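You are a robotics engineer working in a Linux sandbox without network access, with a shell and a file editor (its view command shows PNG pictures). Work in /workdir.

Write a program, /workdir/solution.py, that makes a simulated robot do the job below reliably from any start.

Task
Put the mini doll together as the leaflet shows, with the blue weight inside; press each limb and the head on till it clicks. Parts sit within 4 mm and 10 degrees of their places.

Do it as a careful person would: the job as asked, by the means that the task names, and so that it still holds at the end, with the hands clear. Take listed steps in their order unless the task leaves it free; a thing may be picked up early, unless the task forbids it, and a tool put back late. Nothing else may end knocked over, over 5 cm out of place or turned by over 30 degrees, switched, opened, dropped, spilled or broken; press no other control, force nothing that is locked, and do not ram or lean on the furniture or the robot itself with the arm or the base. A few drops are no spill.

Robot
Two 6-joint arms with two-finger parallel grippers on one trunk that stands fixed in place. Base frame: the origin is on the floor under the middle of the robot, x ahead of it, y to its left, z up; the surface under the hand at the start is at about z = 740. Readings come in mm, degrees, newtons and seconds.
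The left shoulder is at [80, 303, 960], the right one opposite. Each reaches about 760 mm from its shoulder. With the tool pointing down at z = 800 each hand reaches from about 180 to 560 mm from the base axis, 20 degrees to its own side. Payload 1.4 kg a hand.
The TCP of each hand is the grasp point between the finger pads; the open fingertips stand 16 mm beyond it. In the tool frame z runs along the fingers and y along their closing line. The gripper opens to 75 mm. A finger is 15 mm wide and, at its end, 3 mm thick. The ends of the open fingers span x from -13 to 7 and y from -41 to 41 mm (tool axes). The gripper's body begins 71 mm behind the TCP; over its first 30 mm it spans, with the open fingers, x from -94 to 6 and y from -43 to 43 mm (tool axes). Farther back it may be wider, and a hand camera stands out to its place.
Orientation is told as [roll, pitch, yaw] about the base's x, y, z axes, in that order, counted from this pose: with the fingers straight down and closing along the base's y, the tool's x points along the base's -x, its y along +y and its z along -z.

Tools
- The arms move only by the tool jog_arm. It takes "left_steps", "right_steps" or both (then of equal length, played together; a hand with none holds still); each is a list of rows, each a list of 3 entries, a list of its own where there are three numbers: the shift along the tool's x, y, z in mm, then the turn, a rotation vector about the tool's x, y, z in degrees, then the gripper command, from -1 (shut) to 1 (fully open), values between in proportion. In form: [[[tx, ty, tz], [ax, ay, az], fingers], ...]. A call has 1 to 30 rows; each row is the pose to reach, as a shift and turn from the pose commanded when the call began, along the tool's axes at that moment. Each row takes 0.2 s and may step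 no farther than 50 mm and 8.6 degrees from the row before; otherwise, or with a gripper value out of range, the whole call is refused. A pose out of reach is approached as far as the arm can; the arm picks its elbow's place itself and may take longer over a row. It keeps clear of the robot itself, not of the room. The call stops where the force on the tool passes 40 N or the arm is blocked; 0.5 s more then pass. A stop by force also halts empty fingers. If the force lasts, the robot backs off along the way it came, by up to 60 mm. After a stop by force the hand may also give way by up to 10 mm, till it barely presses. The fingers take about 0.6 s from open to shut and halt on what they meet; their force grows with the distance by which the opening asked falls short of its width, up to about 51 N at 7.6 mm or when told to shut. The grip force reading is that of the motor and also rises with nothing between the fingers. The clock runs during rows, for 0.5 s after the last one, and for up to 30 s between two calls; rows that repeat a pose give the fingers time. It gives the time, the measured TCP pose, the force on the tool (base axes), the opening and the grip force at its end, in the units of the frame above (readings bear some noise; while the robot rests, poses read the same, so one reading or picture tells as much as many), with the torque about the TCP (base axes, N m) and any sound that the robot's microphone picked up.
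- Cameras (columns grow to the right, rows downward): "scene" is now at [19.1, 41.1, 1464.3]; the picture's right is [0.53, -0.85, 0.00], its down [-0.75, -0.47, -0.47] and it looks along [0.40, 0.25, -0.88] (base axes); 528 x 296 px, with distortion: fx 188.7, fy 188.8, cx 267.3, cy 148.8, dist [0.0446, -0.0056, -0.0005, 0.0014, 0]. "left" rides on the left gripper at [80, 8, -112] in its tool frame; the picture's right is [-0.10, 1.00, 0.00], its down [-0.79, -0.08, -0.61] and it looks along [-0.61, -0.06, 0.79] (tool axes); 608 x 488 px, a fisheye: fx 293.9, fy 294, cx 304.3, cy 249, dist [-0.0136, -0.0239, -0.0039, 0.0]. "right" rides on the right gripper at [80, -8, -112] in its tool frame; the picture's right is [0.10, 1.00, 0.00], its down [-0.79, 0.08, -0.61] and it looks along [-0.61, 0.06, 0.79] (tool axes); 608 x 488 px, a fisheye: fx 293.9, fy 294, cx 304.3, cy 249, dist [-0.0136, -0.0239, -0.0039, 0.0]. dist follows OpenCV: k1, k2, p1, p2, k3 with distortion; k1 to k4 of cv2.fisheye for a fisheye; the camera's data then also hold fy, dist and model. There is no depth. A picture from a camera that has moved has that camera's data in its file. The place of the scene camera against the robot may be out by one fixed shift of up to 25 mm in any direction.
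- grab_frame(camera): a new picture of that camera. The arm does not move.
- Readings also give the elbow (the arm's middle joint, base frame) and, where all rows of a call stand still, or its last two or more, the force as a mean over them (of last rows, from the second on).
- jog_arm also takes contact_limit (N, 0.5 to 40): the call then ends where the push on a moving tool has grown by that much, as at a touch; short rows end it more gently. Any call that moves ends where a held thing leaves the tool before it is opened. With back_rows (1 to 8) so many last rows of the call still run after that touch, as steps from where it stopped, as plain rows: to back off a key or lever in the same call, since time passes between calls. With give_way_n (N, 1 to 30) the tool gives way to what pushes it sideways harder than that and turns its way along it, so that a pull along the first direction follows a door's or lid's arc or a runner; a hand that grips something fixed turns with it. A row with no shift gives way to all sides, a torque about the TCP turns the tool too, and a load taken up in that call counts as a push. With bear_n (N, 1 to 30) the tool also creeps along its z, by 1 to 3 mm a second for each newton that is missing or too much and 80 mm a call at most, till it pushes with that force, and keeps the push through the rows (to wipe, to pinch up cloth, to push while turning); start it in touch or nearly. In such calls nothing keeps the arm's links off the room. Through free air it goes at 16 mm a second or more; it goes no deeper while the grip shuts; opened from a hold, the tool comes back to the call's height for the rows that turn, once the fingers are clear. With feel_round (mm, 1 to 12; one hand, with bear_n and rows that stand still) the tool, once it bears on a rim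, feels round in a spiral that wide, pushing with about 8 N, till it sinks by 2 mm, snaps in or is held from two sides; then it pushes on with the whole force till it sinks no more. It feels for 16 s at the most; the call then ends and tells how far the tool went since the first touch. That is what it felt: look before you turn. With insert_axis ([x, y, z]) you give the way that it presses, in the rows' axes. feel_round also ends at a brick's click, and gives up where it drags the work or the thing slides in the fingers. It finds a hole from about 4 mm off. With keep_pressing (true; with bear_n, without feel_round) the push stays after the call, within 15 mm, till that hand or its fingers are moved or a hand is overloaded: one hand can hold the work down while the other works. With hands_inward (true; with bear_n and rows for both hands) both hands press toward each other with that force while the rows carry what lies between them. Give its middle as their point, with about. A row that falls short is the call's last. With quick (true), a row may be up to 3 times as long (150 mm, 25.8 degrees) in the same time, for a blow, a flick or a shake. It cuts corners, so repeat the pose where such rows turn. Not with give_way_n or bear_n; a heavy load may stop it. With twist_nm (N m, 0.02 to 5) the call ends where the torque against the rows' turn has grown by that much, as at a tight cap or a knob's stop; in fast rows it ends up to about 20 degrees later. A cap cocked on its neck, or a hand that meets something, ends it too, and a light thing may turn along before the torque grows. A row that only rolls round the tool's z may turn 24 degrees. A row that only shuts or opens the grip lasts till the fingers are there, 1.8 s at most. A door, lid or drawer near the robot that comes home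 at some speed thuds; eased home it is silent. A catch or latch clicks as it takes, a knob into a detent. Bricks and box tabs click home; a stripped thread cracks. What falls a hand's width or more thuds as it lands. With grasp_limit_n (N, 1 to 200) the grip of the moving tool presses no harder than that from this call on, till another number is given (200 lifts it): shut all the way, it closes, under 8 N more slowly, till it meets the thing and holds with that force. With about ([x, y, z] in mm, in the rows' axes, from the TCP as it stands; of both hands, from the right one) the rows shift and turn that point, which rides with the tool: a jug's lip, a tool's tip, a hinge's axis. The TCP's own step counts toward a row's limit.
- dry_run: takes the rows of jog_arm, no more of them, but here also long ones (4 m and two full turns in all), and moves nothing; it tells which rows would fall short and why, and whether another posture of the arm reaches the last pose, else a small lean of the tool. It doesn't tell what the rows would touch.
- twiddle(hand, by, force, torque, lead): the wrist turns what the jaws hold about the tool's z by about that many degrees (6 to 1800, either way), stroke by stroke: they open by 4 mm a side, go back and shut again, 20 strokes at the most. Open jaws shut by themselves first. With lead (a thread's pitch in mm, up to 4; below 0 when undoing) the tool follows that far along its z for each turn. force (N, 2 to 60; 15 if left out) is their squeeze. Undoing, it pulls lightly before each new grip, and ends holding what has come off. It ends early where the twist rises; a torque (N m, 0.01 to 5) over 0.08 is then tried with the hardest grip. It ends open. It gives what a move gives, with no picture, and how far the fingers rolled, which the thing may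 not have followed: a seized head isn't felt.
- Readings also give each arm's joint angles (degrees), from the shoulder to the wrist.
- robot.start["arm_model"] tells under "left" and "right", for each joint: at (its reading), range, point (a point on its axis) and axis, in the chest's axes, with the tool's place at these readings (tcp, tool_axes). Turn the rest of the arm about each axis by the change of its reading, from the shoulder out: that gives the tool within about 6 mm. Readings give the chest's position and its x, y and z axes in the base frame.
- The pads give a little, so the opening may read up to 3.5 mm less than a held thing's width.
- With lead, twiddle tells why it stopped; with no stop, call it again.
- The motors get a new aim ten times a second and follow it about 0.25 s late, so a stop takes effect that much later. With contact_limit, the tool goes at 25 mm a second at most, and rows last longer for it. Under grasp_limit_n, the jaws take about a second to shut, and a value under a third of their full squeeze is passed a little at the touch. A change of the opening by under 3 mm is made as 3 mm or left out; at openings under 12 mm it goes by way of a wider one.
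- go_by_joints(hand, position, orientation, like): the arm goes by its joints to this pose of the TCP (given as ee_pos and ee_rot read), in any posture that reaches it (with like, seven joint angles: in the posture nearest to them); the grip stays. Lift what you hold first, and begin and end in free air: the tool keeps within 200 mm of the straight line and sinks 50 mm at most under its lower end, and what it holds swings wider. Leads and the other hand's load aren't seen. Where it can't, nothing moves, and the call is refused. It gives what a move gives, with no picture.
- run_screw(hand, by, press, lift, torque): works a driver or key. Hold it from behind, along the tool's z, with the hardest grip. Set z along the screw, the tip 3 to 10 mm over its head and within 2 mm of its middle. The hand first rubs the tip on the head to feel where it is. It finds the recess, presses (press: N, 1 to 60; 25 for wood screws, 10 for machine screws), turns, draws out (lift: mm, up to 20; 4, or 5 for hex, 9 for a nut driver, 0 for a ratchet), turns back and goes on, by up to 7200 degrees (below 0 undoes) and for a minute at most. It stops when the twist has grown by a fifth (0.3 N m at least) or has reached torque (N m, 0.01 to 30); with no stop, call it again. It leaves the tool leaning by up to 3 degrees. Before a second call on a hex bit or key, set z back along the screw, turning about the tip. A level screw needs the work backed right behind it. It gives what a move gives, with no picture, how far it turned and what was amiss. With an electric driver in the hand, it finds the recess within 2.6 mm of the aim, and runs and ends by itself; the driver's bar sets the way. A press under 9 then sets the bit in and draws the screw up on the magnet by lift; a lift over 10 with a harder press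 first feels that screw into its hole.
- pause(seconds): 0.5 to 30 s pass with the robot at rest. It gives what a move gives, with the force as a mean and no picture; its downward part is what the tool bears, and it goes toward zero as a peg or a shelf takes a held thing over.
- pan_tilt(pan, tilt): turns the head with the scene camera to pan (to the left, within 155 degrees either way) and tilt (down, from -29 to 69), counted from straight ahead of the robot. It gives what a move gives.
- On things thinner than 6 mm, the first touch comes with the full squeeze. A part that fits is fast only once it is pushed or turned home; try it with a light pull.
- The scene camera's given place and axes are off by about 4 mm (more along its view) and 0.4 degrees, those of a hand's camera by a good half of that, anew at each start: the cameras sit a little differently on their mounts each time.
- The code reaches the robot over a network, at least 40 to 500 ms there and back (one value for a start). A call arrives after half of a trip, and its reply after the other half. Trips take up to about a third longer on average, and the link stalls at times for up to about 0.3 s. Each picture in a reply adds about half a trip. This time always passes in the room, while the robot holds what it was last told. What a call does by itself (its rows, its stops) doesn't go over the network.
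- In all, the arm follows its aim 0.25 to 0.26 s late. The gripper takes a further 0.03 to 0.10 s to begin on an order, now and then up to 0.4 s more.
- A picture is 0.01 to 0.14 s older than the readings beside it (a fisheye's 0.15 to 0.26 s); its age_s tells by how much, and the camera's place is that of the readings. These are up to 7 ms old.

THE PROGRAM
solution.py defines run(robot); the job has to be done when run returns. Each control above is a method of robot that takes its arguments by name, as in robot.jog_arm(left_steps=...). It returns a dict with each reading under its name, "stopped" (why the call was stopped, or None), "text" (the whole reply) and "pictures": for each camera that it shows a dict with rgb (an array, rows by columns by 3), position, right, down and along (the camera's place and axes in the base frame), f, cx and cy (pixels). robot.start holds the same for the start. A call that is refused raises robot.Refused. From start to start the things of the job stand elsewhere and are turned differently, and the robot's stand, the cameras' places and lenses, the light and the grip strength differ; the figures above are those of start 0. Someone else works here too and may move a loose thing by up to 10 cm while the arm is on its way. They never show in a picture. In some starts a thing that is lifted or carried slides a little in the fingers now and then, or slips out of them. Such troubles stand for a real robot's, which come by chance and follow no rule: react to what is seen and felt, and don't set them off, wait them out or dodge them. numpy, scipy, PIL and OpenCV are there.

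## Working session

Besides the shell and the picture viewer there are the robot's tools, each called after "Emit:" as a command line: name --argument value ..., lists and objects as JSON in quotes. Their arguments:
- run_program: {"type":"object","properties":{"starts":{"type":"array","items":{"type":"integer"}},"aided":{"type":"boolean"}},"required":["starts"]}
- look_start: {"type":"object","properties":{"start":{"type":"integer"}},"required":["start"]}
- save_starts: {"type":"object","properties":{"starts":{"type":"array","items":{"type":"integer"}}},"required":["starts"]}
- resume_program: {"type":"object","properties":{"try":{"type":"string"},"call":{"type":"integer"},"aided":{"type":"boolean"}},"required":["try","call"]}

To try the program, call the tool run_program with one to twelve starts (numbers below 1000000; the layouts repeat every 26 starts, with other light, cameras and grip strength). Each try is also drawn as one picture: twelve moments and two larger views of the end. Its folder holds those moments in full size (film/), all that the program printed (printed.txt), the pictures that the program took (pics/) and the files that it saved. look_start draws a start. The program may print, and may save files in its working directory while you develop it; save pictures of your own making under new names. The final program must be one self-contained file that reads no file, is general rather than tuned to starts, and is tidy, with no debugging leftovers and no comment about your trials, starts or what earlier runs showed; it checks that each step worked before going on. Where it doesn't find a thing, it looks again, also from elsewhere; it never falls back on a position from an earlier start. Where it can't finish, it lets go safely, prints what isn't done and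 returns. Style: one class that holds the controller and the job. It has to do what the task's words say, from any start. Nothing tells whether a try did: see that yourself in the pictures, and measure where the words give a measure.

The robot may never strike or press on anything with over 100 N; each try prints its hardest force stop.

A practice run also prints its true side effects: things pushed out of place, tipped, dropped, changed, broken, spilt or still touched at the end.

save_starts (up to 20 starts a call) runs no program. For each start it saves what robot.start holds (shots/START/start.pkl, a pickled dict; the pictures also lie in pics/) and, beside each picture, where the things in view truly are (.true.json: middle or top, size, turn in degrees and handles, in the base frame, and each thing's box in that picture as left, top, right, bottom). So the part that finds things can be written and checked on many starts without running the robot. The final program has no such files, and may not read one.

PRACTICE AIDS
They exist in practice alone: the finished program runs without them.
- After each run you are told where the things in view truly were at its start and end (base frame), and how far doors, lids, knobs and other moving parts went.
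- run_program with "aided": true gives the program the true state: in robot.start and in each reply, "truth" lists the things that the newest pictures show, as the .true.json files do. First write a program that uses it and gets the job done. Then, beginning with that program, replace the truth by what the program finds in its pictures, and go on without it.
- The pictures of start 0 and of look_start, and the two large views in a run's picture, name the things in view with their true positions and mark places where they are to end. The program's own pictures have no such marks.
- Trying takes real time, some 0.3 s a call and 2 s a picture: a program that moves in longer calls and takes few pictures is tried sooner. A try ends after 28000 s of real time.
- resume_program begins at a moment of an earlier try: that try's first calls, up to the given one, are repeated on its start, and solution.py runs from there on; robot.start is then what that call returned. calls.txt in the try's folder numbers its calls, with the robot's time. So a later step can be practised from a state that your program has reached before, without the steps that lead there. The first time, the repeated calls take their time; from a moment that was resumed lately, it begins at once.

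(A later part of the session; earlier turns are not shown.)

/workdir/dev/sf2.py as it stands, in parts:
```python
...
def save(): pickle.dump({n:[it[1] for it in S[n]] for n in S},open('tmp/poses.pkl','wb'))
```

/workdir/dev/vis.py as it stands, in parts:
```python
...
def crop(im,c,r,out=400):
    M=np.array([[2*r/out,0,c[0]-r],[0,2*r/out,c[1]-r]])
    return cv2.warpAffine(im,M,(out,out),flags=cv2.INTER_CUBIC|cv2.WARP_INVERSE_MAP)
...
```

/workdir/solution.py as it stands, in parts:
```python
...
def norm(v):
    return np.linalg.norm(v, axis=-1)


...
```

```bash
cd /workdir; cp solution.py old/solution_run077.py; ls runs | tail -14; ls runs/077_start295 runs/077_start295/film; cat runs/077_start295/printed.txt; md5sum solution.py; ls runs/077_start288/*.py 2>/dev/null
```

```text
076_start286
076_start287
077_start288
077_start289
077_start290
077_start291
077_start292
077_start293
077_start294
077_start295
077_start296
077_start297
077_start298
077_start299
runs/077_start295:
calls.txt
film
film.png
pics
printed.txt
solution.py

runs/077_start295/film:
00_0s.png
01_56s.png
02_117s.png
03_220s.png
04_341s.png
05_527s.png
06_762s.png
07_946s.png
08_1163s.png
09_1512s.png
10_1863s.png
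11_2284s.png
Setback: the left arm slipped out
Setback: the left arm has slid in the fingers
Setback: the left arm has slid in the fingers
Setback: the left arm has slid in the fingers
The doll is put together.
a67e10d1965e5cf47ef4daf05d4614a8  solution.py
runs/077_start288/solution.py
```

View /workdir/runs/077_start295/film.png

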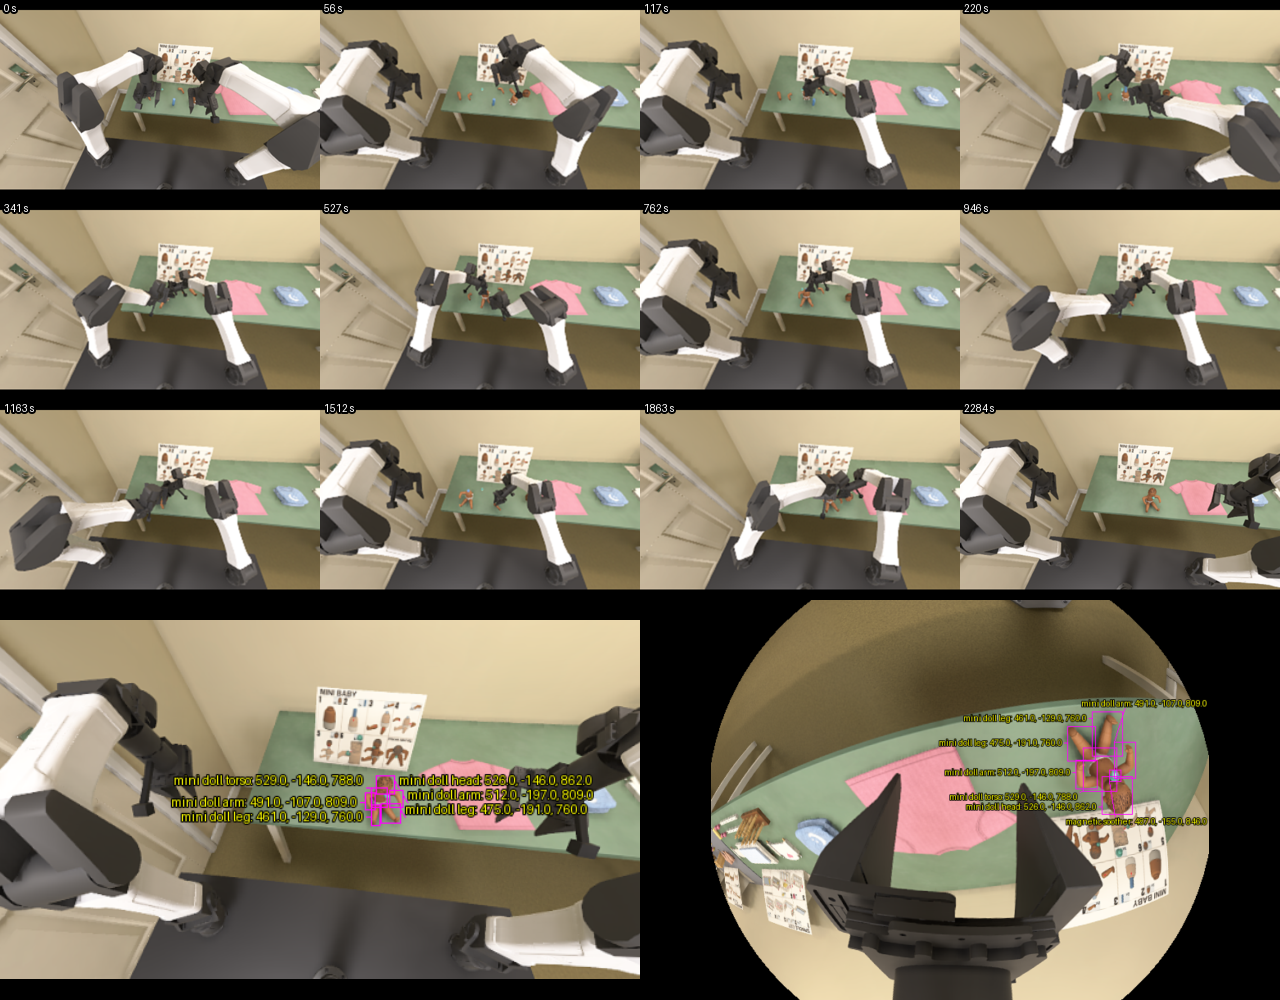

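```bash
cd /workdir; cmp solution.py runs/077_start299/solution.py && echo "same file as tried"; cat > /tmp/m.py <<'E'
import numpy as np
# start: torso xyz, yaw; leg, leg, arm, arm, head, soother; head yaw
D={288:([504,21,788],-84,[[438,45,760],[445,-17,760],[471,64,810],[481,-28,810],[501,21,862],[461,16,846]],-83),
289:([471,158,788],-63,[[429,101,760],[400,157,760],[424,186,809],[467,104,810],[468,157,862],[432,139,846]],-63),
290:([497,-113,788],-90,[[434,-145,760],[434,-82,760],[468,-68,809],[469,-159,810],[494,-113,862],[454,-112,846]],-92),
291:([476,77,788],-94,[[411,50,760],[415,113,760],[451,125,809],[445,34,809],[473,78,862],[433,80,846]],-94),
292:([460,-37,788],-88,[[398,-70,760],[396,-7,760],[430,8,809],[433,-84,810],[457,-37,862],[417,-39,846]],-87),
293:([535,66,788],-87,[[471,95,760],[474,32,760],[505,111,809],[509,19,810],[532,66,862],[492,65,846]],-88),
294:([488,172,788],-98,[[431,213,760],[421,150,760],[467,222,809],[454,131,809],[486,173,862],[446,179,846]],-99),
295:([529,-146,788],-77,[[461,-129,760],[475,-191,760],[491,-107,809],[512,-197,809],[526,-146,862],[487,-155,846]],-77),
296:([479,204,788],-88,[[415,234,760],[417,171,760],[450,249,809],[452,158,810],[477,204,862],[436,202,846]],-87),
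297:([476,19,788],-107,[[425,68,760],[407,8,760],[463,71,810],[436,-16,810],[473,20,862],[435,32,846]],-107),
298:([480,163,788],-100,[[424,206,760],[413,144,760],[461,214,809],[444,123,810],[477,164,862],[438,171,846]],-100),
299:([540,-30,788],-88,[[476,-1,760],[478,-64,760],[510,15,809],[513,-77,810],[537,-30,862],[496,-32,846]],-87)}
A=[]
for s,(t,y,p,hy) in D.items():
    a=np.radians(y);R=np.array([[np.cos(a),-np.sin(a),0],[np.sin(a),np.cos(a),0],[0,0,1]])
    q=(np.array(p,float)-t)@R
    q[:2]=q[:2][np.argsort(q[:2,0])];q[2:4]=q[2:4][np.argsort(q[2:4,0])]
    A.append(q)
A=np.array(A);m=np.median(A,0);print(m.round(1));print('worst mm off the median',np.linalg.norm(A-m,axis=2).max(0).round(1))
print('head yaw off',[v[3]-v[1] for v in D.values()])
E
python3 /tmp/m.py
python3 - <<'E'
from PIL import Image
W=Image.new('RGB',(4*430,3*270))
for i,s in enumerate(range(288,300)):
    im=Image.open(f'/workdir/runs/077_start{s}/film.png').crop((0,600,640,1000)).resize((430,270))
    W.paste(im,((i%4)*430,(i//4)*270))
W.save('/tmp/ends.png')
E
```

```text
same file as tried
[[-31.9 -62.9 -28. ]
 [ 31.3 -63.  -28. ]
 [-46.2 -28.3  21. ]
 [ 45.8 -28.1  22. ]
 [ -0.2  -3.   74. ]
 [ -0.5 -43.   58. ]]
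worst mm off the median [1.2 1.  1.4 1.2 1.  1.4]
head yaw off [1, 0, -2, 0, 1, -1, -1, 0, 1, 0, 0, 1]
```

View /tmp/ends.png

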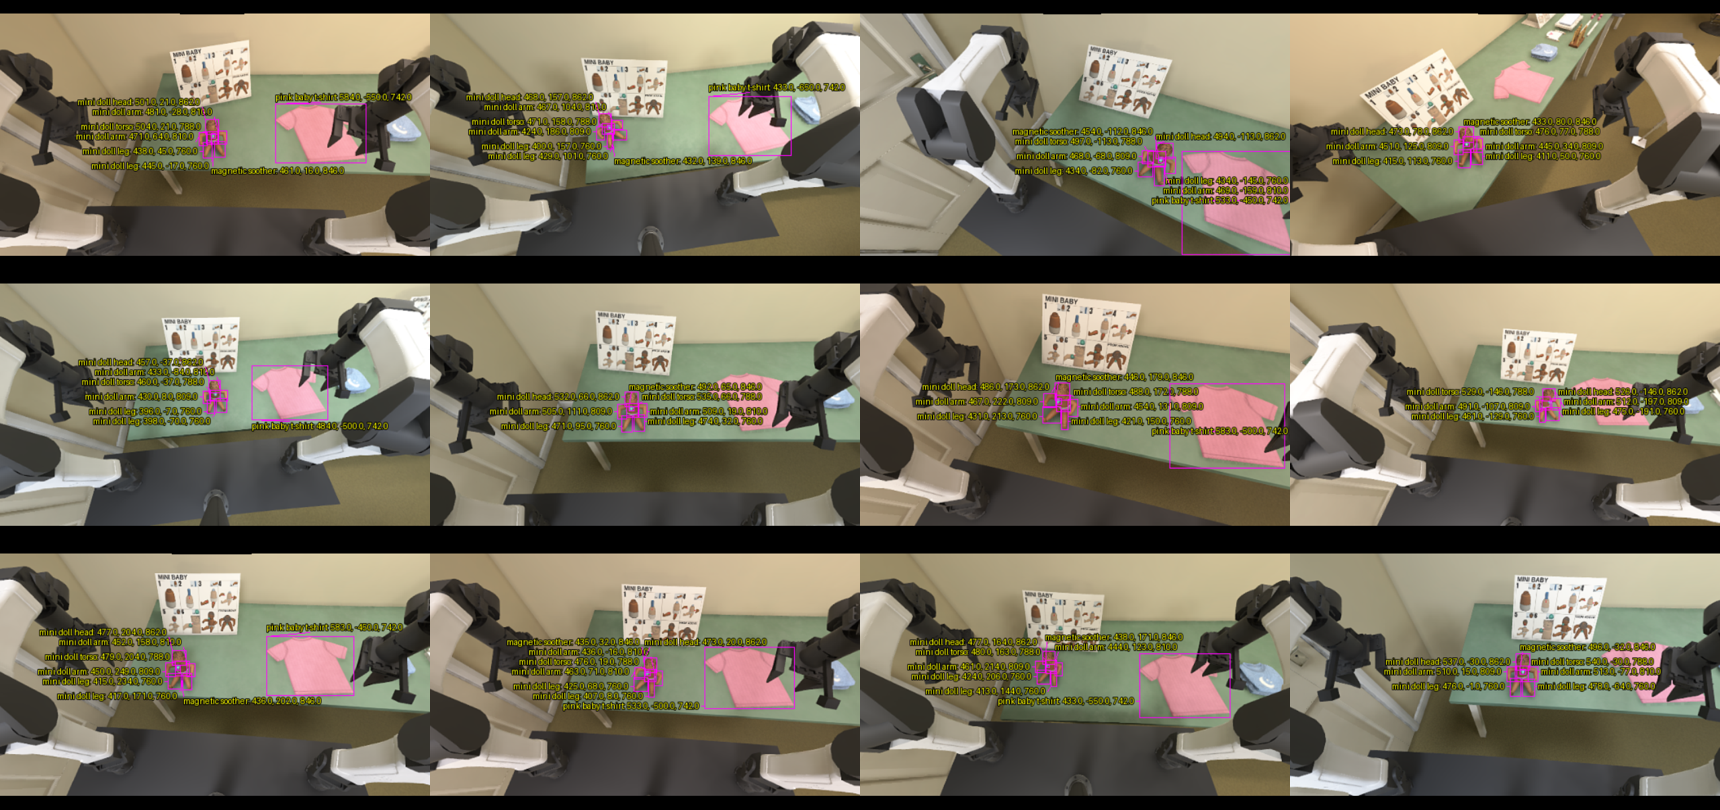

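```bash
cd /workdir; grep -n -i "soother" solution.py | head -40; sed -n '/^def build_models/,/^def /p' solution.py | head -80; ls runs/077_start292/pics | tail -30; tail -20 runs/077_start292/calls.txt | cut -c1-200
```

```text
1:"""Puts the mini doll together: weight, legs, arms, head and soother.
224:# The torso, head, weight and soother stand on their origin, with x to the doll's
329:def soother_shape():
396:        "soother": build_model(soother_shape(), [(0, 0, 2, 10), (0, 0, 10, 5.5)])}
408:ROUND, LIMBS = ("weight", "soother"), ("leg", "left arm", "right arm")
409:REST = {"torso": np.eye(4), "head": np.eye(4), "weight": np.eye(4), "soother": np.eye(4), "leg": shift(0, 0, 13.6),
412:FALLEN = {"torso": turn(1, 94) @ SPINS, "head": turn(1, 97) @ SPINS, "weight": turn(1, [90]), "soother": turn(1, [113]),
838:    "soother": (32, (0.5, 0, 10), 7.5, [((0, 0, 11), (0, 0, 1), True)]),
843:SETTLES = {"torso": 15, "head": 15, "weight": 6, "soother": 45, "leg": 18, "left arm": 84, "right arm": 84}
854:        floor, lines = 2, [((0, 0, 41 if kind == "weight" else 13.5), (0, 0, 1), kind == "soother")]
948:            Record(kind="soother", rank=4, seats=ON_NECK @ MOUTH @ SPINS, out=np.array([1.0, 0, 0]), entry=4, play=1.6,
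959:KINDS = ("torso", "head", "weight", "leg", "leg", "left arm", "right arm", "soother")
988:        self.soother = self.parts[-1]
1835:        if part is self.soother and self.head.parent is not self.torso:
2034:        The doll is easier to move and to get past without its head, so the way for the soother is made before.
2039:        if best.ready and best.part is self.head and not load and self.soother in self.loose():
2041:            if not later.ready and self.soother.moves + self.torso.moves + self.setbacks < 3:
2079:        return 3 if part is self.soother else min(5 + 2 * len(self.family(part)), 16) * (1 + part.awry)
2205:            together = doubt > touched or plan.holder or plan.part is self.soother
2225:        """The other hand takes the torso and holds it down; for the soother, it puts a finger behind the head."""
2260:            if self.clicked or (gap < entry - 2.5 and (plan.part is not self.soother or norm(aside) < 2.3)):
2281:        lean, (force, most) = 0, (3, 12) if plan.part is self.soother else (8, 28)
2319:        if part is self.soother:
2329:            self.check(hand, self.set_grip(hand, 0, 10 if part is self.soother else FIRM))
2344:        hand, part, light = plan.hand, plan.part, plan.part is self.soother
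def build_models():
    pegs = [(*apply(seat, (2, 0, 0)), 6) for seat in (*HIP.values(), *SHOULDER.values())]
    models = {
        "torso": build_model(torso_shape(), [(0, y, z, r) for y in (-4, 4) for z, r in
                                             ((14, 25), (30, 26), (50, 24), (68, 22))] + [(0, 0, 85, 16)] + pegs),
        "leg": build_model(leg_shape(), [(6, 0, 0, 14), (21, 0, 0, 14), (36, 0, -1, 12), (49, 0, -3, 11),
                                         (61, 0, -4, 9), (73, 0, -4, 9), (74, 0, 11, 9)]),
        "head": build_model(head_shape(), [(1, 0, 36, 31), (0, 0, 8, 19), (16, 0, 20, 19)]),
        "weight": build_model(weight_shape(), [(0, 0, z, 11.5) for z in np.linspace(7, 74, 6)]),
        "soother": build_model(soother_shape(), [(0, 0, 2, 10), (0, 0, 10, 5.5)])}
    head = models["head"]
    head.cloud_colour[head.cloud @ [-0.62, 0, 0.78] < 24] = SKIN
    for name, s in SIDE.items():
        models[name + " arm"] = build_model(arm_shape(s), [
            (5, 0, 0, 11), (16, 0, 0, 11), (28, -3 * s, 0, 10.5), (32, -16 * s, 0, 9),
            (35, -29 * s, 1, 8), (36, -42 * s, 1, 9)])
    for kind, model in models.items():
        model.up, model.long = REST[kind][2, :3], 0 if kind in LIMBS else 2
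    return models


ROUND, LIMBS = ("weight", "soother"), ("leg", "left arm", "right arm")
REST = {"torso": np.eye(4), "head": np.eye(4), "weight": np.eye(4), "soother": np.eye(4), "leg": shift(0, 0, 13.6),
        **{name + " arm": shift(0, 0, 12.4) @ turn(1, 3.5) @ turn(0, 3.4 * s) for name, s in SIDE.items()}}
SPINS = turn(2, np.arange(0, 360, 15))
FALLEN = {"torso": turn(1, 94) @ SPINS, "head": turn(1, 97) @ SPINS, "weight": turn(1, [90]), "soother": turn(1, [113]),
          "leg": np.vstack([turn(1, 4) @ turn(0, [-90, -45, 45, 90]), turn(1, [-90])]),
          **{name + " arm": turn(1, [180, 58, 90, 122, -90]) @ turn(2, s * np.array([0, -7, -7, -7, -39]))
             for name, s in SIDE.items()}}


def ways_to_lie(kind, model, any_way):
635_right.json
635_right.png
636_left.json
636_left.png
638_right.json
638_right.png
639_left.json
639_left.png
646_right.json
646_right.png
647_left.json
647_left.png
652_right.json
652_right.png
653_left.json
653_left.png
655_right.json
655_right.png
656_left.json
656_left.png
660_right.json
660_right.png
661_left.json
661_left.png
667_left.json
667_left.png
669_left.json
669_left.png
672_left.json
672_left.png
603 1045.6 s jog_arm
604 1045.7 s grab_frame
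605 1046.2 s grab_frame
606 1048.2 s jog_arm
607 1049.2 s pause
608 1050.3 s pause
609 1050.4 s grab_frame
610 1050.9 s grab_frame
611 1055.5 s jog_arm
612 1059.0 s jog_arm
613 1063.8 s jog_arm
614 1065.4 s jog_arm
615 1065.5 s grab_frame
616 1069.3 s jog_arm
617 1069.4 s grab_frame
618 1072.4 s jog_arm
619 1073.5 s pause
620 1073.6 s grab_frame
621 1079.1 s jog_arm
622 1080.2 s pause
```

```bash
cd /workdir; sed -n 329,345p solution.py; python3 - <<'E'
from PIL import Image
fs=['655_right','660_right','661_left','667_left','669_left','672_left']
W=Image.new('RGB',(3*608,2*488))
for i,f in enumerate(fs):
    W.paste(Image.open(f'/workdir/runs/077_start292/pics/{f}.png'),((i%3)*608,(i//3)*488))
W.save('/tmp/s292.png')
E
```

```text
def soother_shape():
    rows = [(0, 9.9), (0.6, 10.5), (2.3, 10.5), (2.9, 9.9), (3.1, 5.8), (8, 5.8), (13.6, 5.7), (15, 4.3)]
    return [(lathe(rows, 48), [DULL] * 2 + [TEAL] * 7)]


def mesh_edges(grid, colours):
    """Per edge: middle, the normals and colours of its two faces, length, way across it."""
    beside = np.roll(grid, -1, 1)
    normal = unit(np.cross(beside[1:] - grid[:-1], grid[1:] - beside[:-1]))
    centre = (grid[1:] + grid[:-1] + beside[1:] + beside[:-1]) / 4
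    normal *= np.sign(((centre - centre.mean((0, 1))) * normal).sum())
    along = [(grid[1:] + grid[:-1]) / 2, np.roll(normal, 1, 1), normal, colours, colours,
             norm(grid[1:] - grid[:-1]), centre - np.roll(centre, 1, 1)]
    around = [(grid + beside)[1:-1] / 2, normal[:-1], normal[1:], colours[:-1], colours[1:],
              norm(beside - grid)[1:-1], centre[1:] - centre[:-1]]
    return [np.concatenate([x.reshape(-1, *x.shape[2:]) for x in pair]) for pair in zip(along, around)]
```

View /tmp/s292.png

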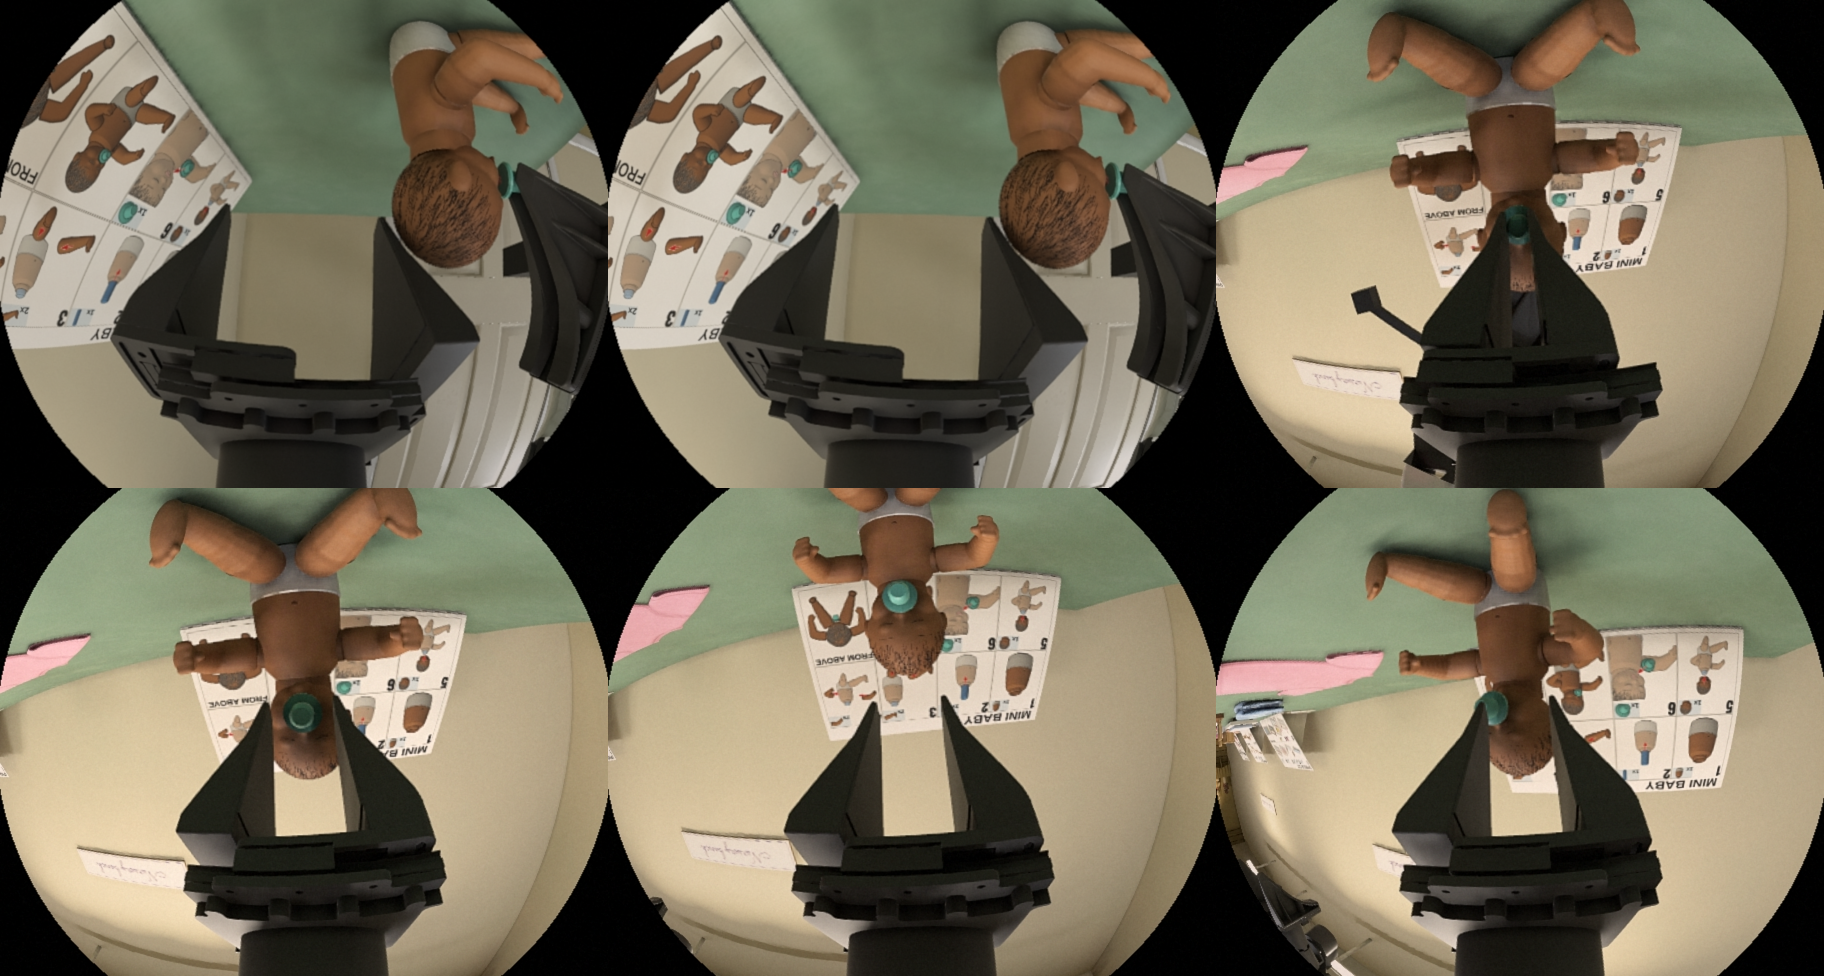

